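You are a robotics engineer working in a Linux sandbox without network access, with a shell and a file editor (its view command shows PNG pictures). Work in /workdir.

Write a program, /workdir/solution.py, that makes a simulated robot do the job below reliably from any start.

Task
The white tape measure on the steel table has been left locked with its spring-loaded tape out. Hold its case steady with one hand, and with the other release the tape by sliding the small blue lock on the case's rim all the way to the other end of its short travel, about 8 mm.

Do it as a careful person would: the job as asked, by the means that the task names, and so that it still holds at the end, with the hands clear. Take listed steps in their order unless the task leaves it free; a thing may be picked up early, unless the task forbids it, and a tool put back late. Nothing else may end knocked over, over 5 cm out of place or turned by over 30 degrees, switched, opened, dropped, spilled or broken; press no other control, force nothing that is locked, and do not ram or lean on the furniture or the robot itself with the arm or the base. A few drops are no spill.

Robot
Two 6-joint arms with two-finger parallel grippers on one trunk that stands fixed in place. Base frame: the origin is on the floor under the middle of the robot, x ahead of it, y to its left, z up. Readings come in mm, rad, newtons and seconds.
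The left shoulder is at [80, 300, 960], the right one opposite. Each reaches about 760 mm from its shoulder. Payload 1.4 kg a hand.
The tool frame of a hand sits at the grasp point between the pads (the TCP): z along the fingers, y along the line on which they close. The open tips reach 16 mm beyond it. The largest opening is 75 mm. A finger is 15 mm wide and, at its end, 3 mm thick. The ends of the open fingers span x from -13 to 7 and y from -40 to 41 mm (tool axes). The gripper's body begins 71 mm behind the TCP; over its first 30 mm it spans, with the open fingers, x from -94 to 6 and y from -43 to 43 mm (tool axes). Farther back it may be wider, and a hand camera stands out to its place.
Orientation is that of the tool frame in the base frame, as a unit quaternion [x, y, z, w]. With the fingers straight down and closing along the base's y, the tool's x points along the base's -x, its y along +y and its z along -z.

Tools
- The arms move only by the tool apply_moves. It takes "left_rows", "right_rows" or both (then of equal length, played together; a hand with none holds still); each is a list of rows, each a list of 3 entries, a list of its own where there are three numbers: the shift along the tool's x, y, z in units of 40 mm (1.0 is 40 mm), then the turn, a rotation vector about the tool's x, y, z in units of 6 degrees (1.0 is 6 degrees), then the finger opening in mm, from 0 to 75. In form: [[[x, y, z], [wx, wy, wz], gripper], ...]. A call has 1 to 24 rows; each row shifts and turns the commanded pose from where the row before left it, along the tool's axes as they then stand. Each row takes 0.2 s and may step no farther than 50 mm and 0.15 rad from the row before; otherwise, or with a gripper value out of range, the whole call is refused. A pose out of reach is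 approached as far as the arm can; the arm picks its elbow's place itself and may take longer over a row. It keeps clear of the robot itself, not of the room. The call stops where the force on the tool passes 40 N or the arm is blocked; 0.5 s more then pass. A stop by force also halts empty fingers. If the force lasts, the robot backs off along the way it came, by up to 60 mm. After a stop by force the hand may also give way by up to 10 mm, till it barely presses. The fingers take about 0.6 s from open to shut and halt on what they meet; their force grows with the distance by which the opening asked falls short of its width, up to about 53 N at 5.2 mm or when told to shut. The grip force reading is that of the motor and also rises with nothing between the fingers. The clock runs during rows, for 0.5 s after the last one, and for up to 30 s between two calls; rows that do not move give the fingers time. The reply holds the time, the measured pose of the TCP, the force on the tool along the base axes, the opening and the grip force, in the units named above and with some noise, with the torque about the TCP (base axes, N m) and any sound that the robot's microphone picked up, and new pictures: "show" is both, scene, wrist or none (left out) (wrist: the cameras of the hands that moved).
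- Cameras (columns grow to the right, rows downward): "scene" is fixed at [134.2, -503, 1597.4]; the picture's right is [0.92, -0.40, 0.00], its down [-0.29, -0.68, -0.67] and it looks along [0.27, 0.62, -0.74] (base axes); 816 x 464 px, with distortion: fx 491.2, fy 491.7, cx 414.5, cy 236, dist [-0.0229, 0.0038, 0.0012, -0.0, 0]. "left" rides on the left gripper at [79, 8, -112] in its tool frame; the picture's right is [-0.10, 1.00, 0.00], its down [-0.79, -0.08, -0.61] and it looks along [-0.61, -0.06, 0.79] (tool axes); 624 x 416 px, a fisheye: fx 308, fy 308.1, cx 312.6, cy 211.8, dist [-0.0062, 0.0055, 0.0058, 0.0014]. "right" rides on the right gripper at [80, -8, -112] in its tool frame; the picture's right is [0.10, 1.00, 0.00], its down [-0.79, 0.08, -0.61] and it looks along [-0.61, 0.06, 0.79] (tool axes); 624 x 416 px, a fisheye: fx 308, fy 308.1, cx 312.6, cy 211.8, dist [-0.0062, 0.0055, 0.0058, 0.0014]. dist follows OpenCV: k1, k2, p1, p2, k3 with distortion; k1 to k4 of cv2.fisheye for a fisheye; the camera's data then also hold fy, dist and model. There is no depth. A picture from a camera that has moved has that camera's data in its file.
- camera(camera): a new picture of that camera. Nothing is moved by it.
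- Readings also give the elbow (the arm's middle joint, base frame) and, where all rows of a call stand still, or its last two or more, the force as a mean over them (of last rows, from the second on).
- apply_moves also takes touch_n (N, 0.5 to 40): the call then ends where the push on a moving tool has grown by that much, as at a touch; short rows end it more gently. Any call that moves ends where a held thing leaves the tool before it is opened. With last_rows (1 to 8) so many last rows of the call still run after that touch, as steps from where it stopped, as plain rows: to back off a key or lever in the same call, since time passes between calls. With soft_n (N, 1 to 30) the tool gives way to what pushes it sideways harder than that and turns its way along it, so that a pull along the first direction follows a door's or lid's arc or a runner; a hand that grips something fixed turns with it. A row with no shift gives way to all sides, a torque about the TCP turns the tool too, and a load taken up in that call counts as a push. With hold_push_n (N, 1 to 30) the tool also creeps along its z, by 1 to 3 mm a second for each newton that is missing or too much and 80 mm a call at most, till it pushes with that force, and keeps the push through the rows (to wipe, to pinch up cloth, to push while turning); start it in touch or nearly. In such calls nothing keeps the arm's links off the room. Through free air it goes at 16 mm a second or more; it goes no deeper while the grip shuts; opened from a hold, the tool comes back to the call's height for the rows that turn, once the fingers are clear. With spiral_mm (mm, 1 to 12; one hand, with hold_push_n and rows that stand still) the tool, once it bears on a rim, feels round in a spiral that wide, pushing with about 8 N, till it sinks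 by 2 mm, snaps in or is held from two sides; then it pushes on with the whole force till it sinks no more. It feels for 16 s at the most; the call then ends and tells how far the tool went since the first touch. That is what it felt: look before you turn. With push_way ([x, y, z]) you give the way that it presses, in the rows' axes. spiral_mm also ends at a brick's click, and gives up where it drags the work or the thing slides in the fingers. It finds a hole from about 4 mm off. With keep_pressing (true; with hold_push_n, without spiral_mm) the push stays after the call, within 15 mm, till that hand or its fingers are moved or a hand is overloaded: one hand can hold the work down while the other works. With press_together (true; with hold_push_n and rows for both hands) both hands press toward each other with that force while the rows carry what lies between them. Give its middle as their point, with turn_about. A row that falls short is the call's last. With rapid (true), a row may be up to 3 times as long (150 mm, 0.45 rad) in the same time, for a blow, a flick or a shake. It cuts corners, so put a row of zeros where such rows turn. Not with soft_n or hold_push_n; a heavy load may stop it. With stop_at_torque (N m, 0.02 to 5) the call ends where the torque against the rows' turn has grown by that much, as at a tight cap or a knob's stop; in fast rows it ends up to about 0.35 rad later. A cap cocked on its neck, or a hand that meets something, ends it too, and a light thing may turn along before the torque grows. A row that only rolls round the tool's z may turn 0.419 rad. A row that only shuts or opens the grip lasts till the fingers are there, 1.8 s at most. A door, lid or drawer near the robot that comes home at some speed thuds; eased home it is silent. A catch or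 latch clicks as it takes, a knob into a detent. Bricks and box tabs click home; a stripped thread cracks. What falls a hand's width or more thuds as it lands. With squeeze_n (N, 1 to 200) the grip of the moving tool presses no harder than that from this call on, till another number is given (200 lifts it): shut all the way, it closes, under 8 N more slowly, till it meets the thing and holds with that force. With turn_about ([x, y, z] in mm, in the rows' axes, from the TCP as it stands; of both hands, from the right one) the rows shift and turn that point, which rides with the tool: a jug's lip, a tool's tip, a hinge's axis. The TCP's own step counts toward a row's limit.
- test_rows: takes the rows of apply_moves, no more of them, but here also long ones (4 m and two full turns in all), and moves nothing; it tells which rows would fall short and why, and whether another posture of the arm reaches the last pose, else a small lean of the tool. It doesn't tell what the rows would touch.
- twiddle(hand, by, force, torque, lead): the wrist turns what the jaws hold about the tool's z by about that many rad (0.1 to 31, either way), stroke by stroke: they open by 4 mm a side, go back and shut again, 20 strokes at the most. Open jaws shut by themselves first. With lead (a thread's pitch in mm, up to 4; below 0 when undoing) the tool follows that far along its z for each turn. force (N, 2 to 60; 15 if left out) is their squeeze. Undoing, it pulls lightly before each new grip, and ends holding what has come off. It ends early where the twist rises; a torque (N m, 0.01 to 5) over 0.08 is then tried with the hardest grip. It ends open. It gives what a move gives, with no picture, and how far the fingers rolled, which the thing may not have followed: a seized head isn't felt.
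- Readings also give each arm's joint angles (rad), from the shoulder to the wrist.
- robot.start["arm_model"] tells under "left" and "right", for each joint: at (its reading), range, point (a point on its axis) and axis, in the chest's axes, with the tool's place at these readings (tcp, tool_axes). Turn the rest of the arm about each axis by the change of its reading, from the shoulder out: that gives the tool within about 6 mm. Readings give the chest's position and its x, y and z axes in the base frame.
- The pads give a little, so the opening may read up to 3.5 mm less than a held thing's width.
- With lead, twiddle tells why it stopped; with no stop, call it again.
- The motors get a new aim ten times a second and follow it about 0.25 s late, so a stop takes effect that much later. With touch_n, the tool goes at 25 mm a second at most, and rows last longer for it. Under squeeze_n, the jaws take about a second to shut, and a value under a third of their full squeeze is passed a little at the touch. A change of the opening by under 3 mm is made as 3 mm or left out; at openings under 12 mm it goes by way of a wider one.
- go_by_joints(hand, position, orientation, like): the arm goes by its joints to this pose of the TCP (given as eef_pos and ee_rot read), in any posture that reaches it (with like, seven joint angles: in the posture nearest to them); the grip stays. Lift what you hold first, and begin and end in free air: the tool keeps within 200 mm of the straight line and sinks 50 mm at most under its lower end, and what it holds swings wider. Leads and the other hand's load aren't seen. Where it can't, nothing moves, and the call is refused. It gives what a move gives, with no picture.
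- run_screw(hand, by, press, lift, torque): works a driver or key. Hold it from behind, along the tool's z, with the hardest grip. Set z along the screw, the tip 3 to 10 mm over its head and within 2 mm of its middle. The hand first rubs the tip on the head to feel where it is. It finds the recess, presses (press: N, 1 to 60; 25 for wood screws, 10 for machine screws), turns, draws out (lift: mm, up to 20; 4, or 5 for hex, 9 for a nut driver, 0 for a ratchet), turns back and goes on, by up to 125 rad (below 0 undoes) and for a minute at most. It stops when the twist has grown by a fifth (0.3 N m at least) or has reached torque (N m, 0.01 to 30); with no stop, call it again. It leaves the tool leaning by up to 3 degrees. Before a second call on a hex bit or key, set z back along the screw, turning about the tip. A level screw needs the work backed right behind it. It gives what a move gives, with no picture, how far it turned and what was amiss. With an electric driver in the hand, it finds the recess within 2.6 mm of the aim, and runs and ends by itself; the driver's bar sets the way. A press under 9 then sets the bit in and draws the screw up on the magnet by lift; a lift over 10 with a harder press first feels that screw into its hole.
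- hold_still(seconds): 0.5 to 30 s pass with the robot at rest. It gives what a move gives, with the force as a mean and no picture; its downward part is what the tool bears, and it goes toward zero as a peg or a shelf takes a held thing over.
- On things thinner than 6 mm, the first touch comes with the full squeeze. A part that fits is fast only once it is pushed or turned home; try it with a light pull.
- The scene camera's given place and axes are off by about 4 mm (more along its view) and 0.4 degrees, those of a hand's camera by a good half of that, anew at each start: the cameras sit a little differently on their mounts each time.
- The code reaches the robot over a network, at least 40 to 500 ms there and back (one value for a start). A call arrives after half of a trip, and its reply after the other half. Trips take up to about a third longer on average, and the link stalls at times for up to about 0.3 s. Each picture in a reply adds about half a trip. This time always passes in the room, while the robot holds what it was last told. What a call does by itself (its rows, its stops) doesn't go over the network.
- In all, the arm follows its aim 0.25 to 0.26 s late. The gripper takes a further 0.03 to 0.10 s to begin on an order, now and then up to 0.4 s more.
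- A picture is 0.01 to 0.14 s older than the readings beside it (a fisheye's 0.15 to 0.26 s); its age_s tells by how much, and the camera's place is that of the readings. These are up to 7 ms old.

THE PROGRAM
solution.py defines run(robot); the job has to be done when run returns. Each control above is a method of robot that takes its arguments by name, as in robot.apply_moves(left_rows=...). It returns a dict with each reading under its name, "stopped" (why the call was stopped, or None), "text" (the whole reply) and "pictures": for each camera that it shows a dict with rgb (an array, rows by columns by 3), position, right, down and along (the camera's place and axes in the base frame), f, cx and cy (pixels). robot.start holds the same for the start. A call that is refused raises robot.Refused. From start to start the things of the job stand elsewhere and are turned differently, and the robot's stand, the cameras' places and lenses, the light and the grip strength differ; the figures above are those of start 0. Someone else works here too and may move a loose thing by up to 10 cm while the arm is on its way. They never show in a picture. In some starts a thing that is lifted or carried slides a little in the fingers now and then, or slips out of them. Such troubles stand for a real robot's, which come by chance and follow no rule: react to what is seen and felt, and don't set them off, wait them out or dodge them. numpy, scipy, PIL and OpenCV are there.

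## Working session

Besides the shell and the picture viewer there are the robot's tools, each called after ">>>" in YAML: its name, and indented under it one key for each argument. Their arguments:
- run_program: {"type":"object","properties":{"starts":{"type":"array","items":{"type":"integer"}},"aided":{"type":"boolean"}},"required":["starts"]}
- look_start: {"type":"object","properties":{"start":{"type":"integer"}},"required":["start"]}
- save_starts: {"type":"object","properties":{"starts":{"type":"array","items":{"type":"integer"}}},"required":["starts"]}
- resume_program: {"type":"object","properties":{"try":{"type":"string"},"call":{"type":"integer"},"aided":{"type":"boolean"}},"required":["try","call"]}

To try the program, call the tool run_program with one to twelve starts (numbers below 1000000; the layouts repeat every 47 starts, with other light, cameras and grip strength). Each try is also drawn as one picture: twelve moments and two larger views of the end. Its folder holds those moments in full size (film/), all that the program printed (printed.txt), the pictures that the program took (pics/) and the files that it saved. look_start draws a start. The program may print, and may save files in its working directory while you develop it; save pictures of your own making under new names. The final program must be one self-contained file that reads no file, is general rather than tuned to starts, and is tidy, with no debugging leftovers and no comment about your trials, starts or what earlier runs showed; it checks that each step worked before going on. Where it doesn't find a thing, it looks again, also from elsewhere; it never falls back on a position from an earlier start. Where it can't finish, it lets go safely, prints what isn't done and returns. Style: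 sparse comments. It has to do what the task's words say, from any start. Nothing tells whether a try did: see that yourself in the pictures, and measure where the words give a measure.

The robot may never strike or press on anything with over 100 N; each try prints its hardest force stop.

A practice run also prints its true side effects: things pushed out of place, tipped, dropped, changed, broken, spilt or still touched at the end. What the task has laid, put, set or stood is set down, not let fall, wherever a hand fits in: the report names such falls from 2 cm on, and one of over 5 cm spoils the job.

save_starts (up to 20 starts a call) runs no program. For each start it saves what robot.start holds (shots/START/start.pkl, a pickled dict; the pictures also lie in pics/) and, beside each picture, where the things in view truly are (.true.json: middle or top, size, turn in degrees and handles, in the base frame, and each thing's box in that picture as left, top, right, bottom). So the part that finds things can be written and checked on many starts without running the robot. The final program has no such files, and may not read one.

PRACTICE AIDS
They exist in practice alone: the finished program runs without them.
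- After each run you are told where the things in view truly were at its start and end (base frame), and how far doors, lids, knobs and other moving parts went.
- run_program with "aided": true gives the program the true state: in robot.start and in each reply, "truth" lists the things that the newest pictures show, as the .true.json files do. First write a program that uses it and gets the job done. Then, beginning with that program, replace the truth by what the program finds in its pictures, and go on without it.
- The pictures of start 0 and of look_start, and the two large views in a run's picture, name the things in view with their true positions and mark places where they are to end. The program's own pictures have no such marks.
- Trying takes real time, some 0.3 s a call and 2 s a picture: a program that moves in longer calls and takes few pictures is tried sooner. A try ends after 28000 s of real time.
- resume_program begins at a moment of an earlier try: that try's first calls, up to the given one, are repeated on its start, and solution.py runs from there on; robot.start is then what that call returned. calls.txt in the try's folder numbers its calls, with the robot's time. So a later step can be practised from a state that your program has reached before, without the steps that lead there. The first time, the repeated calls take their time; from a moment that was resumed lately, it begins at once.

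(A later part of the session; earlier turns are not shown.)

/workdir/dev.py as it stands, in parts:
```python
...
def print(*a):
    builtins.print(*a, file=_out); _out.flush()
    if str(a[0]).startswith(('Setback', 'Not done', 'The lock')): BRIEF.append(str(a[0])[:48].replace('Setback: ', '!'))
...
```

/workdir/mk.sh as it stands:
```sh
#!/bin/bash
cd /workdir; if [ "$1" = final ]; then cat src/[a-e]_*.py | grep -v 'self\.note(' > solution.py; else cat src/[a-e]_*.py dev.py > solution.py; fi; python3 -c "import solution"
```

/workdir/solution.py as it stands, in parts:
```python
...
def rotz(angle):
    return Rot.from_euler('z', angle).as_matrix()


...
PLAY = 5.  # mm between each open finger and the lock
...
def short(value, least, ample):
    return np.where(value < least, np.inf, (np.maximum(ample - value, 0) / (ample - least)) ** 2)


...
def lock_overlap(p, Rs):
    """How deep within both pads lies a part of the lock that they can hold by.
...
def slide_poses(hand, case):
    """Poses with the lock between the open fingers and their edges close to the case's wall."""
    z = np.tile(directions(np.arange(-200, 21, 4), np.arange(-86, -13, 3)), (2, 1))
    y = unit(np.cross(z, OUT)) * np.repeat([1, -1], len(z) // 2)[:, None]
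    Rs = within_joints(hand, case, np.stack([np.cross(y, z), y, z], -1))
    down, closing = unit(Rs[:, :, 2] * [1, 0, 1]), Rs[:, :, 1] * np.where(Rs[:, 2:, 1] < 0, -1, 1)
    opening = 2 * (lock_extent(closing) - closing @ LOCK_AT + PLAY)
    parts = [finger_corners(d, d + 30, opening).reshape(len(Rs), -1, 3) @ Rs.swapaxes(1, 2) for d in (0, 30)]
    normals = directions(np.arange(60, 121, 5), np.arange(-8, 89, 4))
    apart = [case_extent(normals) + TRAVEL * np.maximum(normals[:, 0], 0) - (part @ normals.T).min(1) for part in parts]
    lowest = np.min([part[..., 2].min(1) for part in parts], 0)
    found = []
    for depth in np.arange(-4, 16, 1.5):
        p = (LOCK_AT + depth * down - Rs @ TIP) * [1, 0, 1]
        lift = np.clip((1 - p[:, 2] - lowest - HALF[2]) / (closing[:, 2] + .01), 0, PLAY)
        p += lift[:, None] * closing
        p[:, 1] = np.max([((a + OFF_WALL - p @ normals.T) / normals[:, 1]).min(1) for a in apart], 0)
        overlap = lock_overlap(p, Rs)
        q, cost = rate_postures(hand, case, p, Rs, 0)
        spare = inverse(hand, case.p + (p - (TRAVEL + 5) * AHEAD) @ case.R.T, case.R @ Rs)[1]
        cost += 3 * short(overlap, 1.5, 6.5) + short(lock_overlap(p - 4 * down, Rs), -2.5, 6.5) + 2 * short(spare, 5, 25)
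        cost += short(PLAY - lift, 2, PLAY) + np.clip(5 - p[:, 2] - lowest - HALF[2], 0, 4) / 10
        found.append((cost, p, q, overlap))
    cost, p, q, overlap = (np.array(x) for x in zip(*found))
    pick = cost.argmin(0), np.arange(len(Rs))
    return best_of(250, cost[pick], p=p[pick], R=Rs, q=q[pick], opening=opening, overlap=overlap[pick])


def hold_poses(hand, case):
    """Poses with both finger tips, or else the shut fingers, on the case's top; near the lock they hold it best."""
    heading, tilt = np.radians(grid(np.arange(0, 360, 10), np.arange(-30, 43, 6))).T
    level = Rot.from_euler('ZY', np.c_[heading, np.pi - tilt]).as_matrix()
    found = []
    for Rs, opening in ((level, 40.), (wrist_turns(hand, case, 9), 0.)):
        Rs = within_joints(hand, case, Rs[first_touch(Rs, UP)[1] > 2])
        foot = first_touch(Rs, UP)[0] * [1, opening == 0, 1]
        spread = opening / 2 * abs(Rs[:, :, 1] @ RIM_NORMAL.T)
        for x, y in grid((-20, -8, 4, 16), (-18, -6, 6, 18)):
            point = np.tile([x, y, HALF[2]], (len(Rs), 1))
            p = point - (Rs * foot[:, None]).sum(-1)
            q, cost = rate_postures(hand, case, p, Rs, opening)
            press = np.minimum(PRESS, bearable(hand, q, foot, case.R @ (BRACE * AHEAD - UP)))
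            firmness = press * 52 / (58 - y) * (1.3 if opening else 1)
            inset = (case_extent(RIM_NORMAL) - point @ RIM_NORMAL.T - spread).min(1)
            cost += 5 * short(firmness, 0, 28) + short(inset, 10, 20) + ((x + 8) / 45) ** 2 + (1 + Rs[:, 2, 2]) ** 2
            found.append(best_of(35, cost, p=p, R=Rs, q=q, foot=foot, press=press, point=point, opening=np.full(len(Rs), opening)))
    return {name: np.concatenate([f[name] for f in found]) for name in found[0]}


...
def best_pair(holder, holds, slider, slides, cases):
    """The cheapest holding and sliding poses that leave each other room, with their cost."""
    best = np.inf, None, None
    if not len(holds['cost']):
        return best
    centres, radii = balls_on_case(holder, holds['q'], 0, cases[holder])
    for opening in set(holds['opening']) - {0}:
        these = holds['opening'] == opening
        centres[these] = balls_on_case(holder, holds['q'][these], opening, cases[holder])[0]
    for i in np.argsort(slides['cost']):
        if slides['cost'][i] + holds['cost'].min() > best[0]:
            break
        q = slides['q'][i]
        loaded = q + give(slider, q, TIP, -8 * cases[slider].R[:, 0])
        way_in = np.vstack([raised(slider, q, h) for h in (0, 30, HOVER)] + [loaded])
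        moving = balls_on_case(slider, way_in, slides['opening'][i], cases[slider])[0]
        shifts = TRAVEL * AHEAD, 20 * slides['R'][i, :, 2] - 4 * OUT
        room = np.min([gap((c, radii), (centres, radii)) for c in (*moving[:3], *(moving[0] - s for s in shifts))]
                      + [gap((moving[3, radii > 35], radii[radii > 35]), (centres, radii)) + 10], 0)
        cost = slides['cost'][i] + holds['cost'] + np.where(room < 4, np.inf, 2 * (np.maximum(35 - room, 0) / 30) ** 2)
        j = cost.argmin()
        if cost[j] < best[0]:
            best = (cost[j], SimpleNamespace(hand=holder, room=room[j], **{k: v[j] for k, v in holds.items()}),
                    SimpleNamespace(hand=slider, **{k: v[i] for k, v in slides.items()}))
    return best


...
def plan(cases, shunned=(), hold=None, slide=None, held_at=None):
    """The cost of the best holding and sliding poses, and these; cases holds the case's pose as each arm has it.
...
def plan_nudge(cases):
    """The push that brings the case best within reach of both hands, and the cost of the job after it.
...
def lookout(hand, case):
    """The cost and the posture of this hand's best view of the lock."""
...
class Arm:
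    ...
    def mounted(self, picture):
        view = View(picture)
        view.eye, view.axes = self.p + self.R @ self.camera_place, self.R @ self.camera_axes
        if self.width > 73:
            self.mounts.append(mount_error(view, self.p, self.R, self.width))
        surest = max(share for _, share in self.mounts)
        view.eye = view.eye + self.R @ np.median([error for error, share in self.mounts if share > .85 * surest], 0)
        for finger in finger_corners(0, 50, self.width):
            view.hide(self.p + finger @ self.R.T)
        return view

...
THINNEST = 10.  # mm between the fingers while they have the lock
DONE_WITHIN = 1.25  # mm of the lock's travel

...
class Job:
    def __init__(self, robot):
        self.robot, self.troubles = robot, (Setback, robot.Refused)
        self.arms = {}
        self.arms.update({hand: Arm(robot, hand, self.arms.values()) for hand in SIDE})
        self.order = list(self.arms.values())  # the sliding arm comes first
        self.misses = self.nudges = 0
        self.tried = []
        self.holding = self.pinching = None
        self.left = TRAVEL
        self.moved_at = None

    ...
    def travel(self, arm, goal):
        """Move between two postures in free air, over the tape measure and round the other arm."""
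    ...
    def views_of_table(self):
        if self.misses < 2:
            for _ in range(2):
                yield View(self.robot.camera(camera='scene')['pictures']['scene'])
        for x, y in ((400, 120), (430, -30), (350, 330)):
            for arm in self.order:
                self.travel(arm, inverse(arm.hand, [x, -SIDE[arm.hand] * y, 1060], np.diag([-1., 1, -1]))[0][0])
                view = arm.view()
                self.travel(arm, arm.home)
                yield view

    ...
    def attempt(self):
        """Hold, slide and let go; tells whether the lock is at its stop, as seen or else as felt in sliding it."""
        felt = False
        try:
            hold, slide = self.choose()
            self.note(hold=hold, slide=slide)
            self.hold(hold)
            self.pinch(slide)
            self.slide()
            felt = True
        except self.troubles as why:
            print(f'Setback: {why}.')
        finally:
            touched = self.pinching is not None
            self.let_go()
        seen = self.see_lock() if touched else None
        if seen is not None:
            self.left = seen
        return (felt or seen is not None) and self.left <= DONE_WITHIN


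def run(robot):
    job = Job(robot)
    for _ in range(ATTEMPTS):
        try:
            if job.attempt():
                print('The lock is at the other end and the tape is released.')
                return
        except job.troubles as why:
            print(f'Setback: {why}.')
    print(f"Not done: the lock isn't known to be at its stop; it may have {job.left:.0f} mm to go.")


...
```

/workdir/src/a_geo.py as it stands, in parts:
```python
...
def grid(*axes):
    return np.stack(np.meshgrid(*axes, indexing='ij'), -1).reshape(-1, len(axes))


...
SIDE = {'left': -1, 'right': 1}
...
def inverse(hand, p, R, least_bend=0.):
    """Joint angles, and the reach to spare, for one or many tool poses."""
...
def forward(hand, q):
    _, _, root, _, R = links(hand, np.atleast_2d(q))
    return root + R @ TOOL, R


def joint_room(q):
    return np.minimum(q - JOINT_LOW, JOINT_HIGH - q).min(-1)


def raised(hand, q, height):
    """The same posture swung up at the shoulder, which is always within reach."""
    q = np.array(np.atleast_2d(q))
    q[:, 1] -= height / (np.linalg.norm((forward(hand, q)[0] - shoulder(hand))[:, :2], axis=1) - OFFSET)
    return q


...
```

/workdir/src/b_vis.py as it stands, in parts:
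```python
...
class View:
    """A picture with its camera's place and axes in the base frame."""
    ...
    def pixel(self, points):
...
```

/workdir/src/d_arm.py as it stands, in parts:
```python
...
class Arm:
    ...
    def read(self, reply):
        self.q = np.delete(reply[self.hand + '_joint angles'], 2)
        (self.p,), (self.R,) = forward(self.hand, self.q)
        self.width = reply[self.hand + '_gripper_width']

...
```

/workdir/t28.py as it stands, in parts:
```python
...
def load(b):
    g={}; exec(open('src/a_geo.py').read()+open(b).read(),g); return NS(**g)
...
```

View /workdir/runs/030_start94/film.png

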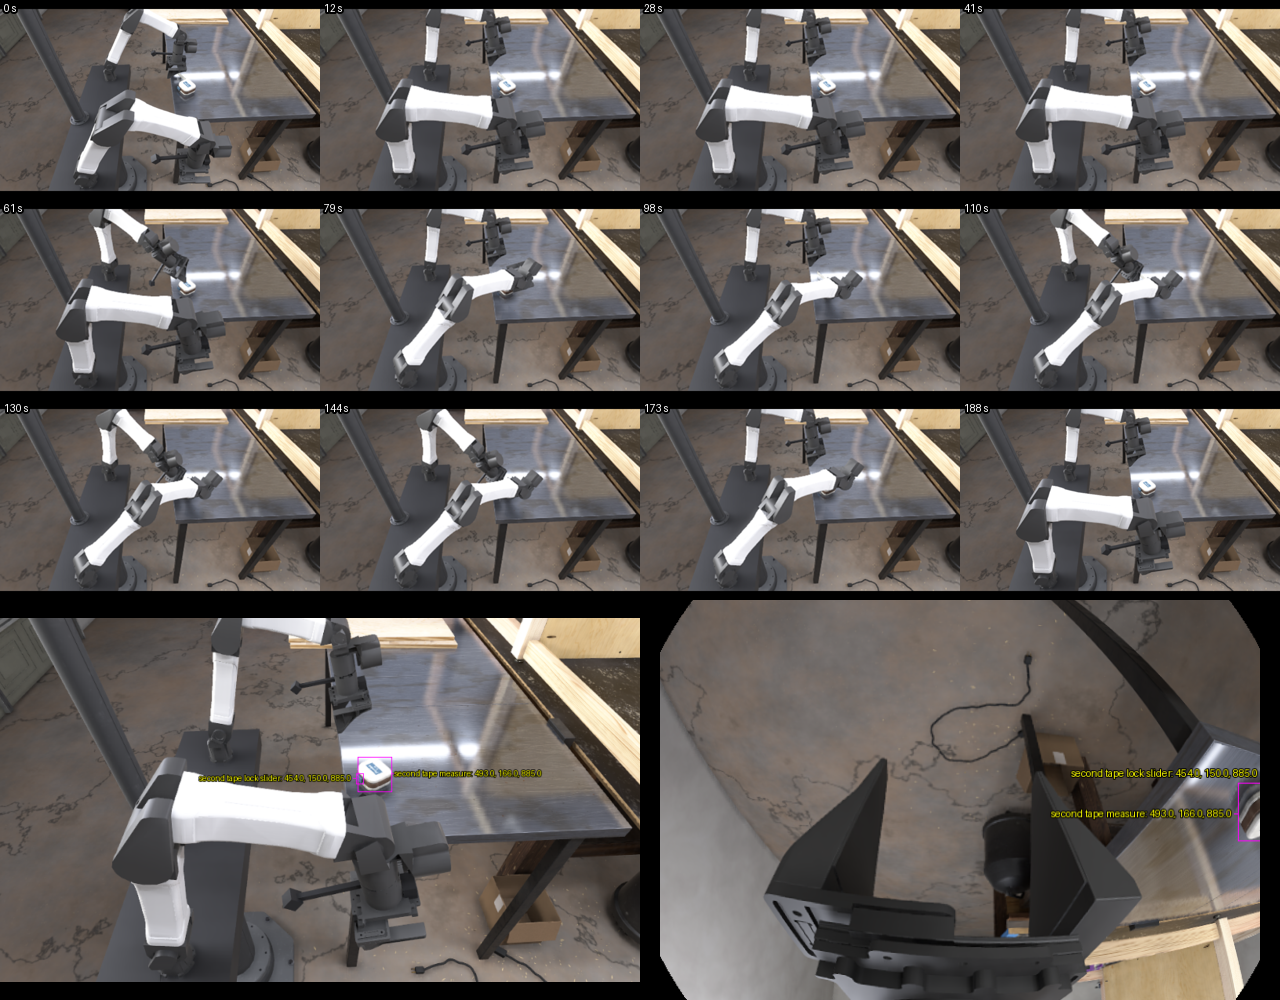

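```bash
cd /workdir && python3 - <<'E'
import pickle,glob,json
for f in ('a_geo','b_vis'): exec(open(f'src/{f}.py').read())
np.set_printoptions(precision=2,suppress=True,linewidth=200)
for h in SIDE:
    for x,y in ((400,120),(430,-30),(350,330)):
        q=inverse(h,[x,-SIDE[h]*y,1060],np.diag([-1.,1,-1]))[0][0]; print(h,q,joint_room(q).round(2))
q=inverse('left',[400,300,886],np.diag([-1.,1,-1]))[0][0]; print('start',q,'home',raised('left',q,90)[0],forward('left',raised('left',q,90))[0])
print(json.load(open('runs/030_start94/pics/015_left.json')))
E
```

```text
left [0.44 0.87 0.24 2.03 1.57 0.44] -0.49
left [0.67 0.98 0.24 1.92 1.57 0.67] -0.38
left [-0.09  0.3   1.15  1.69  1.57 -0.09] -0.15
right [0.44 0.87 0.24 2.03 1.57 0.44] -0.49
right [0.67 0.98 0.24 1.92 1.57 0.67] -0.38
right [-0.09  0.3   1.15  1.69  1.57 -0.09] -0.15
start [-0.    0.48  1.61  1.06  1.57 -0.  ] home [-0.    0.2   1.61  1.06  1.57 -0.  ] [[407.97 300.   977.73]]
{'position': [410.4, 84.1, 1089.7], 'right': [0.146, 0.9733, -0.1769], 'down': [0.3932, 0.107, 0.9131], 'along': [0.9077, -0.2029, -0.3671], 'f': 308.0, 'cx': 312.6, 'cy': 211.8, 'fy': 308.1, 'dist': [-0.0062, 0.0055, 0.0058, 0.0014], 'model': 'fisheye', 'age_s': 0.211}
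```

View /workdir/runs/030_start94/pics/015_left.png

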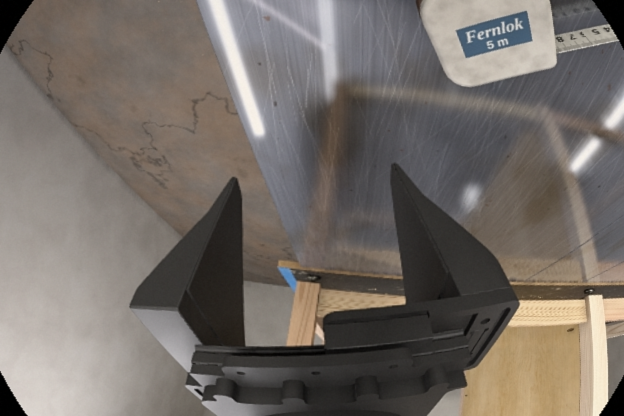

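```bash
cd /workdir && python3 - <<'E'
import pickle
for f in ('a_geo','b_vis'): exec(open(f'src/{f}.py').read())
np.set_printoptions(precision=2,suppress=True,linewidth=200)
st=pickle.load(open('shots/0/start.pkl','rb')); lay=pickle.load(open('lay.pkl','rb'))
def cover(Q):
    n=np.zeros(47,int)
    for h in SIDE:
        v=View(st['pictures'][h]); p,R=st[h+'_eef_pos'],Rot.from_quat(st[h+'_ee_rot']).as_matrix(); e,A=R.T@(v.eye-p),R.T@v.axes
        for q in Q:
            (p,),(R,)=forward(h,np.array(q)); v.eye,v.axes=p+R@e,R@A
            for s in range(47):
                pts=lay[s][0]+grid((-42,42),(-42,42),[20]); uv=v.pixel(pts)
                n[s]+=(uv[:,1].min()>5) and (uv[:,1].max()<215) and (abs(uv[:,0]-312).max()<270)
    return n
for lean,elbow,wrist in ((.2,1.61,1.06),(.4,1.3,1.15),(.45,1.15,1.2),(.5,1.1,1.15),(.5,1.1,1.25)):
    Q=[(a,lean,elbow,wrist,1.57,0) for a in (.2,.7)]; n=cover(Q)
    print(lean,elbow,wrist,forward('left',np.array(Q[1]))[0][0],np.bincount(n))
E
```

```text
0.2 1.61 1.06 [325.14  76.51 975.69] [45  2]
0.4 1.3 1.15 [366.18  41.93 988.3 ] [36  9  2]
0.45 1.15 1.2 [ 381.54   28.99 1009.39] [15 12 18  0  2]
0.5 1.1 1.15 [ 399.7    13.7  1005.61] [ 4 19 11  6  7]
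0.5 1.1 1.25 [ 381.27   29.23 1001.7 ] [22 14 10  1]
```

```bash
cd /workdir && python3 - <<'E'
import pickle
for f in ('a_geo','b_vis'): exec(open(f'src/{f}.py').read())
np.set_printoptions(precision=2,suppress=True,linewidth=200)
st=pickle.load(open('shots/0/start.pkl','rb'))
C=np.c_[grid(np.arange(440,701,26.),np.arange(-140,321,33.)),np.full(154,885.)]
pts=C[:,None]+grid((-42,42),(-42,42),[20])
def cover(Q):
    n=np.zeros(len(C),int)
    for h in SIDE:
        v=View(st['pictures'][h]); p,R=st[h+'_eef_pos'],Rot.from_quat(st[h+'_ee_rot']).as_matrix(); e,A=R.T@(v.eye-p),R.T@v.axes
        for q in Q:
            (p,),(R,)=forward(h,np.array(q)); v.eye,v.axes=p+R@e,R@A; uv=v.pixel(pts)
            n+=(uv[...,1].min(1)>5)&(uv[...,1].max(1)<200)&(abs(uv[...,0]-312).max(1)<260)
    return n
res=[]
for lean,elbow,wrist in grid(np.arange(.2,.9,.1),np.arange(.9,1.5,.1),np.arange(.5,1.25,.1)):
    Q=[(a,lean,elbow,wrist,1.57,0) for a in (.15,.6)]; p=forward('left',np.array(Q[1]))[0][0]
    if p[2]>1000: n=cover(Q); res.append(((n>0).mean(),n.mean(),lean,elbow,wrist,*p))
print(np.array(sorted(res)[::-1][:6]))
E
```

```text
[[   1.      2.93    0.2     1.2     1.2   381.69   79.76 1090.92]
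 [   1.      2.69    0.3     1.1     1.2   402.79   65.32 1084.39]
 [   1.      2.58    0.2     1.4     0.9   412.89   58.42 1052.72]
 [   0.99    2.65    0.2     1.3     1.    407.52   62.09 1077.08]
 [   0.99    2.71    0.2     1.1     1.2   390.91   73.45 1123.25]
 [   0.99    2.66    0.2     1.2     1.1   400.17   67.12 1100.67]]
```

```bash
cd /workdir && cp -r src src_v6 && python3 - <<'E'
def sub(f, a, b):
    s=open(f).read(); assert s.count(a)==1, (f,a); open(f,'w').write(s.replace(a,b))
A,B,C,D,J=[f'src/{x}.py' for x in ('a_geo','b_vis','c_plan','d_arm','e_job')]
sub(J,"""        for x, y in ((400, 120), (430, -30), (350, 330)):
            for arm in self.order:
                self.travel(arm, inverse(arm.hand, [x, -SIDE[arm.hand] * y, 1060], np.diag([-1., 1, -1]))[0][0])
""","""        for inward in (.6, .15):
            for arm in self.order:
                self.travel(arm, np.array([inward, .2, 1.25, 1.1, np.pi / 2, 0]))
""")
sub(J,"DONE_WITHIN = 1.25  # mm of the lock's travel","DONE_WITHIN = .5, .8, 2.  # mm of the lock's travel, by how often its stop has been felt")
sub(J,"self.misses = self.nudges = 0","self.misses = self.nudges = self.stops_felt = 0")
sub(J,"""        return (felt or seen is not None) and self.left <= DONE_WITHIN
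""","""        self.stops_felt += felt
        return (felt or seen is not None) and self.left <= DONE_WITHIN[min(self.stops_felt, 2)]
""")
sub(J,"The lock is at the other end and the tape is released.","The lock is at the other end of its travel.")
sub(D,"if self.width > 73:","if self.width > 73 or not self.mounts:")
sub(C,"found.append((cost, p, q, overlap))","found.append((cost, p, q))")
sub(C,"cost, p, q, overlap = (","cost, p, q = (")
sub(C,", overlap=overlap[pick])",")")
sub(C,"""        overlap = lock_overlap(p, Rs)
""","")
sub(C,"""        cost += 3 * short(overlap, 1.5, 6.5) + short(lock_overlap(p - 4 * down, Rs), -2.5, 6.5) + 2 * short(spare, 5, 25)
        cost += short(PLAY - lift, 2, PLAY) + np.clip""","""        cost += 3 * short(lock_overlap(p, Rs), 1.5, 6.5) + short(lock_overlap(p - 4 * down, Rs), -2.5, 6.5)
        cost += 2 * short(spare, 5, 25) + short(PLAY - lift, 2, PLAY) + np.clip""")
sub(C,"foot=foot, press=press, point=point","foot=foot, point=point")
sub(C,"hand=holder, room=room[j], ","hand=holder, ")
E
./mk.sh final && awk 'length>120' solution.py | wc -l && awk 'length>120 {print length": "$0}' solution.py; python3 -m pyflakes solution.py 2>&1 | head
cat > t31.py <<'E'
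# fuzz the planner for exceptions
import time,warnings
from multiprocessing import Pool
from solution import *
def one(s):
    r=np.random.default_rng(s); case=SimpleNamespace(p=np.array([r.uniform(330,800),r.uniform(-260,420),r.uniform(860,930)]),R=rotz(r.uniform(0,6.3)))
    cs=dict(left=case,right=case); c=plan(cs)[0]; a=plan_nudge(cs)[0] if c>6.5 else 0
    lookout('left',case); lookout('right',case)
    return '%d,%d:%.0f/%.0f'%(*case.p[:2],c,a)
with Pool(2) as P: print(*P.map(one,range(60)))
E
time OMP_NUM_THREADS=1 python3 t31.py
```

```text
12
131:         parts.append((points, UP + 0 * points, -RIM_NORMAL[i] + 0 * points, [ON_BAND] * 7, [np.hypot(*eye[:2]) > .7 * eye[2]] * 7))
125:                                         (tint < (.89 if reach > 4 else 1.05) * np.maximum(cast, 1)) & (dark.mean(-1) < .75)])
127:     points = around + grid(np.arange(-26, 26.1, .5), np.arange(-12, 12.1, .5)) @ [unit(np.cross(across, eye - around)), across]
128:     covers = np.array([entry(normals, lock_extent(normals) + (left - TRAVEL) * normals[:, 0] - .2) < on_case for left in lefts])
135:     return q, short(spare, 9, 40) + short(spare, 9, 18) / 2 + short(joint_room(q), .06, .35) + short(room, 10, 40) + short(view, 8, 45)
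124:     That is an edge or an end; the top or bottom will do for the pad that goes ahead, as the grip then squeezes the lock on.
122:         cost += 2 * short(spare, 5, 25) + short(PLAY - lift, 2, PLAY) + np.clip(5 - p[:, 2] - lowest - HALF[2], 0, 4) / 10
124:         """End at a posture by this last stretch (case axes), each joint taking a run-up so that its lag and play repeat."""
135:         """Find the case within about doubt mm of where it was last seen, else twice as far; gives the lock's way left, if it shows."""
123:                 guesses += search_case(view, self.case.p + height * UP, self.case.R, doubt, turns, 2 if height == 0 else 1)
123:         """Plan for both hands, each after its own look; a case that lies too awkwardly for them is first pushed nearer."""
122:         """How far the lock still has to go, as seen with both hands clear of the case; None if neither camera sees it."""
python3.13: No module named pyflakes
629,-76:5/0 570,386:inf/22 452,-57:2/0 370,-98:1/0 773,87:inf/inf 708,289:inf/25 582,-26:3/0 623,350:inf/22 483,411:inf/8 739,-64:inf/25 779,-118:inf/26 390,79:2/0 447,383:7/5 736,321:inf/24 720,-14:inf/inf 655,294:inf/22 596,32:3/0 727,-150:inf/24 517,227:4/0 527,369:inf/6 461,53:2/0 697,151:9/8 502,-124:2/0 656,176:6/0 485,15:2/0 405,-259:2/0 561,-100:4/0 657,-46:5/0 730,341:inf/inf 353,84:2/0 440,31:1/0 754,-213:inf/24 405,129:2/0 538,126:3/0 331,333:1/0 488,51:2/0 414,10:1/0 660,189:inf/23 558,-90:4/0 565,106:4/0 673,211:inf/6 778,262:inf/25 693,38:inf/29 636,-230:inf/22 387,-84:2/0 599,99:inf/7 755,-207:inf/25 678,252:inf/22 512,145:2/0 500,143:1/0 700,306:inf/24 772,-51:inf/27 619,130:4/0 335,228:2/0 434,92:0/0 721,332:inf/23 671,-248:inf/22 651,58:6/0 475,338:6/0 606,301:inf/22
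real	3m40.028s
user	7m7.397s
sys	0m4.947s
```

```bash
cd /workdir; ls; wc -l solution.py src/*; awk 'length>120 {print FILENAME": "FNR": "length}' solution.py; cat mk.sh
```

```text
ba.py
base.py
ctl.py
dev.py
e1.py
e2.py
e3.py
e4.py
edges.py
kin.py
lay.pkl
lg.sh
log.txt
mk.sh
mont.py
ov.py
ov2.py
pics
plan.py
pp.pkl
runs
scenefits.pkl
sheet.py
shots
show.py
sl.sh
solution.py
sph.py
src
src_v1
src_v2
src_v3
src_v4
src_v5
src_v6
start0
summ.py
t1.py
t10.py
t11.py
t12.py
t13.py
t14.py
t15.py
t16.py
t17.py
t18.py
t19.py
t2.py
t20.py
t21.py
t22.py
t23.py
t24.py
t25.py
t26.py
t27.py
t28.py
t29.py
t3.py
t30.py
t31.py
t4.py
t5.py
t6.py
t7.py
t8.py
t9.py
tips.py
view
vis.py
wristfits.pkl
x1.py
x2.py
x3.py
x4.py
  1095 solution.py
   183 src/a_geo.py
   246 src/b_vis.py
   230 src/c_plan.py
   151 src/d_arm.py
   296 src/e_job.py
  2201 total
solution.py: 307: 131
solution.py: 334: 125
solution.py: 408: 127
solution.py: 421: 128
solution.py: 478: 135
solution.py: 490: 124
solution.py: 524: 122
solution.py: 740: 124
solution.py: 781: 135
solution.py: 787: 123
solution.py: 922: 123
solution.py: 1053: 122
#!/bin/bash
cd /workdir; if [ "$1" = final ]; then cat src/[a-e]_*.py | grep -v 'self\.note(' > solution.py; else cat src/[a-e]_*.py dev.py > solution.py; fi; python3 -c "import solution"
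```

```bash
cd /workdir; sed -n 1,420p solution.py
```

```text
"""Release a tape measure: one hand presses the case to the table, the other slides its lock.

Case axes: x along the tape, y toward the lock, z up, from the middle of the case.
"""
from contextlib import suppress
from types import SimpleNamespace

import cv2
import numpy as np
from scipy.spatial.transform import Rotation as Rot

UP = np.array([0, 0, 1.])
TABLE_Z = 865.


class Setback(Exception):
    """A step did not work out; the hands let go and the job is begun again."""


class Unreachable(Setback):
    """A move was left out because the arm can't make it."""


def unit(v):
    v = np.asarray(v, float)
    return v / np.linalg.norm(v, axis=-1, keepdims=True)


def rotz(angle):
    return Rot.from_euler('z', angle).as_matrix()


def yaw_of(R):
    return np.arctan2(R[1, 0], R[0, 0])


def angle_between(A, B):
    return np.arccos(np.clip(((A * B).sum((-1, -2)) - 1) / 2, -1, 1))


def grid(*axes):
    return np.stack(np.meshgrid(*axes, indexing='ij'), -1).reshape(-1, len(axes))


def directions(azimuths, elevations):
    a, e = np.radians(grid(azimuths, elevations)).T
    return np.c_[np.cos(a) * np.cos(e), np.sin(a) * np.cos(e), np.sin(e)]


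# Arms

SIDE = {'left': -1, 'right': 1}
JOINT_LOW = np.array([-2.583, -1.536, .035, -1.536, .035, -2.059])
JOINT_HIGH = np.array([3.019, 2.059, 3.054, 1.536, 3.107, 2.059])
STIFFNESS = np.array([80, 80, 80, 10, 10, 10.])  # N m / rad
FRICTION_LAG = np.array([.003, .012, .008, .006, .005, .003])  # rad
OFFSET, UPPER, FORE, WRIST, ELBOW_KINK = 20., 264., 252.24, 74., .2402
TOOL = np.array([44, 0, 166.3])
TIP = np.array([0, 0, 16.])
CAMERA = np.array([80, 0, -112.])


def shoulder(hand):
    return np.array([60, -300. * SIDE[hand], 960])


def inverse(hand, p, R, least_bend=0.):
    """Joint angles, and the reach to spare, for one or many tool poses."""
    p, R, s = np.atleast_2d(p), R.reshape(-1, 3, 3), SIDE[hand]
    c = p - R @ TOOL - shoulder(hand)
    azimuth = np.arctan2(c[:, 1], c[:, 0])
    R = rotz(-azimuth[:, None]) @ R
    pitch = (np.arctan2(R[:, 0, 2], R[:, 2, 2]) + np.pi / 2) % (2 * np.pi) - np.pi / 2
    yaw = -np.arcsin(np.clip(R[:, 1, 2], -1, 1))
    roll = np.arctan2(R[:, 1, 0], R[:, 1, 1])
    out = np.hypot(c[:, 0], c[:, 1]) - WRIST * np.sin(pitch) - OFFSET
    high = c[:, 2] - WRIST * np.cos(pitch)
    span = np.hypot(out, high)
    bend = np.arccos(np.clip((span ** 2 - UPPER ** 2 - FORE ** 2) / (2 * UPPER * FORE), -1, np.cos(least_bend)))
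    lean = np.arctan2(out, high) - np.arctan2(FORE * np.sin(bend), UPPER + FORE * np.cos(bend))
    elbow = bend + ELBOW_KINK
    q = np.c_[s * azimuth, lean, elbow, pitch - lean - elbow, np.pi / 2 + s * yaw, s * roll]
    return q, UPPER + FORE - span


def links(hand, q):
    """Elbow, wrist, the hand's root and the tool's axes."""
    s = SIDE[hand]
    out = np.c_[np.cos(s * q[:, 0]), np.sin(s * q[:, 0]), 0 * q[:, 0]]
    pitch = q[:, 1:4].sum(1)

    def along(angle):
        return out * np.sin(angle)[:, None] + UP * np.cos(angle)[:, None]

    elbow = shoulder(hand) + OFFSET * out + UPPER * along(q[:, 1])
    wrist = elbow + FORE * along(q[:, 1] + q[:, 2] - ELBOW_KINK)
    R = Rot.from_euler('ZY', np.c_[s * q[:, 0], pitch]) * Rot.from_euler('XZ', s * (q[:, 4:] - [np.pi / 2, 0]))
    return elbow, wrist, wrist + WRIST * along(pitch), along(pitch - np.pi / 2), R.as_matrix()


def forward(hand, q):
    _, _, root, _, R = links(hand, np.atleast_2d(q))
    return root + R @ TOOL, R


def joint_room(q):
    return np.minimum(q - JOINT_LOW, JOINT_HIGH - q).min(-1)


def raised(hand, q, height):
    """The same posture swung up at the shoulder, which is always within reach."""
    q = np.array(np.atleast_2d(q))
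    q[:, 1] -= height / (np.linalg.norm((forward(hand, q)[0] - shoulder(hand))[:, :2], axis=1) - OFFSET)
    return q


def give(hand, q, point, force):
    """How far each joint has to aim past q for a point of the tool to bear with this force."""
    def work(q):
        p, R = forward(hand, q)
        return ((p + (R * point[..., None, :]).sum(-1)) * force).sum(1)

    return np.stack([work(q + d) - work(q) for d in 1e-5 * np.eye(6)], 1) / 1e-2 / STIFFNESS


def most_give(force):
    """How far the command may lie from the tool, at a force this strong, before the arm counts as blocked."""
    return np.where(force > 11.5, 92., 74.)


def bearable(hand, q, point, force):
    """How many times this force the arm can bring to bear."""
    moved = np.linalg.norm(forward(hand, q + give(hand, q, point, force))[0] - forward(hand, q)[0], axis=1)
    return most_give(most_give(np.inf) / moved * np.linalg.norm(force, axis=-1)) / moved


def finger_corners(near, far, opening=0.):
    """Corners of the two fingers between two distances from their tips: finger, corner, xyz."""
    corners = np.array([(x, y, 16 - d) for d in (near, far) for x in (7.5, -6 - .91 * d)
                        for y in (0, 3 + .178 * d + .25 * max(d - 30, 0))])
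    corners = corners + np.multiply.outer(opening / 2, [[0, 1, 0]])
    return np.stack([corners * [1, -1, 1], corners], -3)


def body_balls(hand, q, opening):
    """Balls that cover the fingers (the first 16), the hand with its camera and the forearm."""
    fingers = ((0, 0, 10, 7), (-6, 0, -4, 13), (-7, 4, -24, 15), (-27, 4, -22, 14),
               (-7, 9, -46, 17), (-34, 9, -44, 17), (-60, 9, -50, 17), (-82, 9, -54, 16))
    balls = [(x, s * (opening / 2 + y), z, r) for s in (-1, 1) for x, y, z, r in fingers]
    balls += [(x, y, -78, 27) for x in (-74, -44, -14) for y in (-23, 23)]
    balls += [(-44, 0, -112, 36), (-44, 0, -160, 38), (88, 0, -122, 26)] + [(x, 0, -124, 13) for x in (10, 35, 60)]
    balls = np.array(balls, float)
    elbow, wrist, root, ahead, R = links(hand, np.atleast_2d(q))
    arm = [root + 62 * ahead, (root + wrist) / 2] + [wrist + (elbow - wrist) * t for t in np.linspace(0, 1, 6)]
    on_hand = root[:, None] + np.einsum('nij,kj->nki', R, balls[:, :3] + TOOL)
    return np.concatenate([on_hand, np.stack(arm, 1)], 1), np.r_[balls[:, 3], [42] * len(arm)]


def gap(a, b):
    (A, ra), (B, rb) = a, b
    square = (A * A).sum(-1)[..., :, None] + (B * B).sum(-1)[..., None, :] - 2 * A @ B.swapaxes(-1, -2)
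    return (np.sqrt(np.maximum(square, 0)) - ra[:, None] - rb).min((-1, -2))


# The tape measure

HALF = np.array([40.1, 38.05, 20.])
CORNERS = (((1, 1), 28.7), ((-1, 1), 19.2), ((-1, -1), 19.2), ((1, -1), 6.2))
FILLET = 4.
GYRATION = 30.
TAPE, TAPE_EXIT = np.array([[0, -32, -12], [140, -28, 12]]), np.array([40, -30, 0])
LABEL = np.array([23., 11.])
LOCK_AT, LOCK_HALF, TRAVEL = np.array([14., 42., 0.]), np.array([12., 3., 8.]), 8.


def case_extent(n):
    level = np.hypot(n[:, 0], n[:, 1])
    rim = np.max([n[:, :2] @ (sign * (HALF[:2] - r)) + (r - FILLET) * level for sign, r in CORNERS], 0)
    return rim + (HALF[2] - FILLET) * abs(n[:, 2]) + FILLET


def lock_extent(n):
    return n @ LOCK_AT + abs(n) @ (LOCK_HALF - 1) + 1


# Seeing

class View:
    """A picture with its camera's place and axes in the base frame."""

    def __init__(self, picture):
        self.lens = picture
        self.rgb = picture['rgb'].astype(np.float32)
        self.eye = np.array(picture['position'], float)
        u, _, v = np.linalg.svd(np.c_[picture['right'], picture['down'], picture['along']])
        self.axes = u @ v
        self.hidden = np.zeros(self.rgb.shape[:2], np.uint8)

    def hide(self, corners):
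        outline = cv2.convexHull(self.pixel(corners).round().astype(np.int32))
        cv2.fillConvexPoly(self.hidden, outline, 1)
        cv2.polylines(self.hidden, [outline], True, 1, 4)

    def pixel(self, points):
        x, y, z = np.moveaxis((points - self.eye) @ self.axes, -1, 0)
        lens, k = self.lens, self.lens['dist']
        if lens['model'] == 'fisheye':
            r = np.hypot(x, y) + 1e-9
            t = np.arctan2(r, z)
            s = t * np.polyval([*k[3::-1], 1], t * t) / r
            u, v = x * s, y * s
        else:
            x, y = x / np.maximum(z, 1), y / np.maximum(z, 1)
            r2 = np.minimum(x * x + y * y, 3)
            s = np.polyval([k[4], k[1], k[0], 1], r2)
            u = x * s + 2 * k[2] * x * y + k[3] * (r2 + 2 * x * x)
            v = y * s + 2 * k[3] * x * y + k[2] * (r2 + 2 * y * y)
        return np.stack([u * lens['f'] + lens['cx'], v * lens['fy'] + lens['cy']], -1)

    def across(self, points, tangents, sides):
        """Pixels of edge points, the edges' direction there and their normals toward the given sides."""
        uv = self.pixel(points)
        along = unit(self.pixel(points + .3 * tangents) - uv)
        normal = along[:, ::-1] * [-1, 1]
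        return uv, along, normal * np.sign(((self.pixel(points + .3 * sides) - uv) * normal).sum(1))[:, None]


def sample(image, uv):
    uv = np.clip(uv, -9, 9999).astype(np.float32)
    return cv2.remap(image, uv[..., 0], uv[..., 1], cv2.INTER_CUBIC)


def open_finger_edges(opening):
    rows = []
    for s in (-1, 1):
        y = s * (opening / 2 + .285)
        rows += [(6.3, y + s * (2.72 + .178 * d), 16 - d, 0, s * .178, -1, 0, s, 0) for d in np.linspace(1.5, 26, 14)]
        rows += [(-6 - .91 * d, y + s * .033 * d, 16 - d, -.91, 0, -1, 0, -s, 0) for d in np.linspace(2, 26, 14)]
        rows += [(x, y, 16, 1, 0, 0, 0, -s, 0) for x in np.linspace(-4, 4.3, 5)]
        rows += [(6.3, y + s * t, 16, 0, 1, 0, 0, 0, 1) for t in (.95, 1.35, 1.75)]
    return np.split(np.array(rows), 3, axis=1)


def mount_error(view, p, R, opening):
    """How far a hand's camera sits from its stated place, found from the open fingers, and how surely."""
    points, tangents, sides = (v @ R.T for v in open_finger_edges(opening))
    points = points + p
    grey = cv2.GaussianBlur(view.rgb.mean(2), (0, 0), .7)
    normal = view.across(points, tangents, sides)[2]
    shifts = grid(np.arange(-8, 8.1, .5), np.arange(-8, 8.1, .5), np.arange(-10, 10.1, 1)) @ view.axes.T
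    uv = view.pixel(points - shifts[:, None])
    step = np.log((sample(grey, uv + normal) + 15) / (sample(grey, uv - normal) + 15))
    shift = shifts[np.clip(np.maximum(step, -.4 * step), 0, .25).mean(1).argmax()]
    s = np.arange(-2.5, 2.51, .25)
    for _ in range(3):
        uv = view.pixel(points - shift)
        profile = sample(grey, uv[:, None] + normal[:, None] * s[:, None])
        slope = abs(profile[:, 4:] - profile[:, :-4])
        peak = np.maximum(slope - .6 * slope.max(1, keepdims=True), 0)
        offset = peak @ s[2:-2] / (peak.sum(1) + 1e-6)
        good = (slope.argmax(1) % (len(s) - 5) > 0) & (slope.max(1) > 3)
        J = np.stack([((view.pixel(points - shift - .01 * e) - uv) * normal).sum(1) / .01 for e in np.eye(3)], 1)
        weight = good / (1 + (offset / .6) ** 2) ** 2
        shift = shift + np.linalg.solve(J.T @ (J * weight[:, None]) + .01 * np.eye(3), J.T @ (weight * offset))
    return R.T @ shift, (good & (abs(offset) < .7)).mean()


def rim_points():
    points, normals = [], []
    middles = [sign * (HALF[:2] - r) for sign, r in CORNERS]
    for i, (on_corner, on_side) in enumerate(((16, 10), (12, 11), (12, 18), (3, 14))):
        j = (i + 1) % 4
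        a = (i + np.r_[(np.arange(on_corner) + .5) / on_corner, np.ones(on_side)]) * np.pi / 2
        t = np.r_[np.zeros(on_corner), (np.arange(on_side) + .5) / on_side][:, None]
        n = np.c_[np.cos(a), np.sin(a)]
        points.append((middles[i] + CORNERS[i][1] * n) * (1 - t) + (middles[j] + CORNERS[j][1] * n) * t)
        normals.append(n)
    return (np.pad(np.vstack(v), ((0, 0), (0, 1))) for v in (points, normals))


RIM, RIM_NORMAL = rim_points()
WHITE_POINTS = grid(np.linspace(-28, 28, 9), (-28, -22, -16, 17, 22, 27), [HALF[2]])
ON_LABEL, ON_OUTLINE, ON_BAND = range(3)


def case_edges(eye):
    """Edge points seen from eye, their tangents, the way to their darker side, their kind and if they show."""
    parts = []
    for out, count in (((1, 0), 10), ((-1, 0), 10), ((0, 1), 20), ((0, -1), 20)):
        label, out = np.r_[LABEL, 0], np.array([*out, 0.])
        along = np.cross(UP, out)
        points = HALF[2] * UP + out * label + np.linspace(-1, 1, count)[:, None] * along * (label - 1.5)
        parts.append((points, along + 0 * points, -out + 0 * points, [ON_LABEL] * count, [True] * count))
    along = np.cross(UP, RIM_NORMAL)
    core = RIM - (FILLET + .5) * RIM_NORMAL + (HALF[2] - FILLET) * UP
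    sight = unit(eye - core)
    facing = (sight * RIM_NORMAL).sum(1)
    out = unit(RIM_NORMAL * sight[:, 2:] - UP * facing[:, None])
    parts.append((core + FILLET * out, along, out, [ON_OUTLINE] * len(RIM), facing < -.05))
    for height, inset, least in ((9.2, .9, .1), (-7.75, .25, .2)):
        points = RIM + height * UP - inset * RIM_NORMAL
        facing = (unit(eye - points) * RIM_NORMAL).sum(1)
        parts.append((points, along, -np.sign(height) * UP + 0 * points, [ON_BAND] * len(RIM), facing > least))
    bearing = np.cross(eye, unit((RIM - eye) * [1, 1, 0]))[:, 2]
    for i in (bearing.argmin(), bearing.argmax()):
        points = RIM[i] + .55 * RIM_NORMAL[i] + np.linspace(-6, 7, 7)[:, None] * UP
        parts.append((points, UP + 0 * points, -RIM_NORMAL[i] + 0 * points, [ON_BAND] * 7, [np.hypot(*eye[:2]) > .7 * eye[2]] * 7))
    return [np.concatenate(x) for x in zip(*parts)]


def placed_edges(view, p, R):
    points, tangents, sides, kind, shows = case_edges(R.T @ (view.eye - p))
    return p + points @ R.T, tangents @ R.T, sides @ R.T, kind, shows


def trace_edges(view, p, R, reach):
    """Where the case's edges lie in the picture, within reach pixels of where this pose puts them."""
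    points, tangents, sides, kind, shows = placed_edges(view, p, R)
    uv, along, normal = view.across(points, tangents, sides)
    s = np.arange(-reach - 3, reach + 3.01, .5)
    line = uv[:, None] + normal[:, None] * s[:, None]
    profile = sum(sample(view.rgb, line + k * along[:, None]) for k in (-1, 0, 1)) / 3
    top = view.pixel(p + WHITE_POINTS @ R.T)[None]
    bare = sample(view.hidden, top)[0] == 0
    white = np.percentile(sample(view.rgb, top)[0, bare | ~bare.any()], 80, axis=0) + 1
    profile = np.maximum(profile / white, .01)
    level = (profile * np.array([[1, 0, 0], [1 / 3] * 3, [0, 0, 1]])[kind][:, None]).sum(-1)
    drop, s = (level[:, :-2] - level[:, 2:])[:, 5:-5], s[6:-6]
    light, dark = profile[:, 2:-10], profile[:, 10:-2]
    tint, cast = dark[..., 2] / dark[..., 0], light[..., 2] / light[..., 0]
    plain = abs(np.log(cast)) < .25
    fitting = np.choose(kind[:, None], [plain & (light.min(-1) > .35) & (tint > 1.1 * cast),
                                        plain & (light.min(-1) > .45),
                                        (tint < (.89 if reach > 4 else 1.05) * np.maximum(cast, 1)) & (dark.mean(-1) < .75)])
    score = np.where(fitting, drop, 0) * (1 - .3 * (s / (reach + 1)) ** 2)
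    row, i = np.arange(len(uv)), np.clip(score.argmax(1), 1, len(s) - 2)
    a, b, c = drop[row, i - 1], drop[row, i], drop[row, i + 1]
    offset = s[i] + .5 * np.clip(.5 * (a - c) / np.minimum(a - 2 * b + c, -1e-6), -1, 1)
    found = uv + normal * offset[:, None]
    shows = shows & (uv > 3).all(1) & (uv < np.array(view.rgb.shape[1::-1]) - 4).all(1)
    shows &= ~sample(view.hidden, np.stack([uv, found])).any(0)
    return found, normal, kind, shows & (score[row, i] > .03) & (b >= a) & (b >= c)


def fit_case(view, guess, expected, doubt, reaches=(8, 6, 4, 3, 2, 2)):
    """Refine a guess of the case's pose on its edges.

    doubt tells how far its axes may be off the expected ones (degrees about each) and its height off the guess (mm).
    """
    p, R, glow = guess.p, guess.R, .2

    def moved(x):
        return p + R @ x[3:6], R @ Rot.from_rotvec(x[:3]).as_matrix()

    def misfit(x):
        p1, R1 = moved(x)
        edge = ((uv - view.pixel(placed_edges(view, p1, R1)[0])) * normal).sum(1) - (glow + x[6]) * (kind != ON_BAND)
        off = np.r_[Rot.from_matrix(expected.T @ R1).as_rotvec(degrees=True), p1[2] - guess.p[2]]
        return np.r_[edge[good], off / doubt, (glow + x[6] - .2) / .4]

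    for reach in reaches:
        uv, normal, kind, good = trace_edges(view, p, R, reach)
        if good.sum() < 20:
            return SimpleNamespace(p=p, R=R, edges=0, label=0)
        x, steps = np.zeros(7), np.array([1e-4] * 3 + [1e-2] * 4)
        error = misfit(x)
        J = np.stack([(misfit(d) - error) / h for d, h in zip(np.diag(steps), steps)], 1)
        for scale in np.maximum(.35 * reach * np.array([2, 2, 2, 1, 1, 1, 1, 1]), .5):
            rest = (error + J @ x)[:-5]
            weight = np.r_[np.where(kind[good] == ON_LABEL, 4, 2) / (1 + (rest / scale) ** 2) ** 2, np.ones(5)]
            x = -np.linalg.solve(J.T @ (J * weight[:, None]) + 1e-6 * np.eye(7), J.T @ (weight * error))
        (p, R), glow = moved(x), glow + x[6]
    matched = kind[good][abs(misfit(np.zeros(7))[:-5]) < .9]
    return SimpleNamespace(p=p, R=R, edges=len(matched), label=int((matched == ON_LABEL).sum()))


def search_case(view, p, R, half, turns, count=1):
    """Likely poses within half mm of this one in the plane of its top, turned by one of turns."""
    mm, border = 1.5, 40
    axis = np.arange(-half - border * mm, half + border * mm, mm)
    plane = grid(axis, axis, [HALF[2]]).reshape(len(axis), len(axis), 3)
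    red = cv2.GaussianBlur(sample(view.rgb[..., 0], view.pixel(p + plane @ R.T)), (0, 0), 1.)
    slopes = np.array([cv2.Sobel(red, cv2.CV_32F, 0, 1), cv2.Sobel(red, cv2.CV_32F, 1, 0)]) / 8
    slopes /= np.sqrt((slopes ** 2).sum(0) + (.06 * red + 3) ** 2)
    points, _, sides, kind, _ = case_edges(1e4 * UP)
    weight = np.array([1.5, 1, 0])[kind]
    scores = np.zeros((len(turns), *red.shape), np.float32)
    for score, turn in zip(scores, turns):
        cells = tuple(np.round(points @ rotz(turn).T / mm).astype(int).T[:2] + border)
        for slope, side in zip(slopes, rotz(turn) @ sides.T):
            kernel = np.zeros((2 * border + 1,) * 2, np.float32)
            np.add.at(kernel, cells, -side * weight / weight.sum())
            score += cv2.filter2D(slope, -1, kernel)
    scores, plane = scores[:, border:-border, border:-border], plane[border:-border, border:-border] * [1, 1, 0]
    found = []
    for _ in range(count):
        k, i, j = np.unravel_index(scores.argmax(), scores.shape)
        found.append(SimpleNamespace(p=p + R @ plane[i, j], R=R @ rotz(turns[k]), score=scores[k, i, j]))
        scores[:, max(i - 8, 0):i + 9, max(j - 8, 0):j + 9] = -1
    return found


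def lock_left(view, case):
    """How many mm the lock still has to go, or None where the picture doesn't show it well."""
    eye = case.R.T @ (view.eye - case.p)
    around = LOCK_AT - [TRAVEL / 2, 0, 0]
    across = unit(np.cross(eye - around, [1, 0, 0]))
    points = around + grid(np.arange(-26, 26.1, .5), np.arange(-12, 12.1, .5)) @ [unit(np.cross(across, eye - around)), across]
    colour = sample(view.rgb, view.pixel(case.p + points @ case.R.T)[None])[0].clip(0) + 8
    tint = np.log(colour[:, 2] / colour[:, 0])

    def entry(normals, extents):
        slope = (points - eye) @ normals.T
        t = (extents - normals @ eye) / np.where(slope == 0, 1e-9, slope)
        first, last = np.where(slope < 0, t, 0).max(1), np.where(slope < 0, np.inf, t).min(1)
        return np.where(first < last, first, np.inf)

    normals = directions(np.arange(0, 360, 15), (-90, 0, 30, 60, 90))
    on_case = entry(normals, case_extent(normals))
    normals, lefts = unit(grid(*[(-1, 0, 1)] * 3)[np.arange(27) != 13]), np.arange(-4, 12.1, .25)
```

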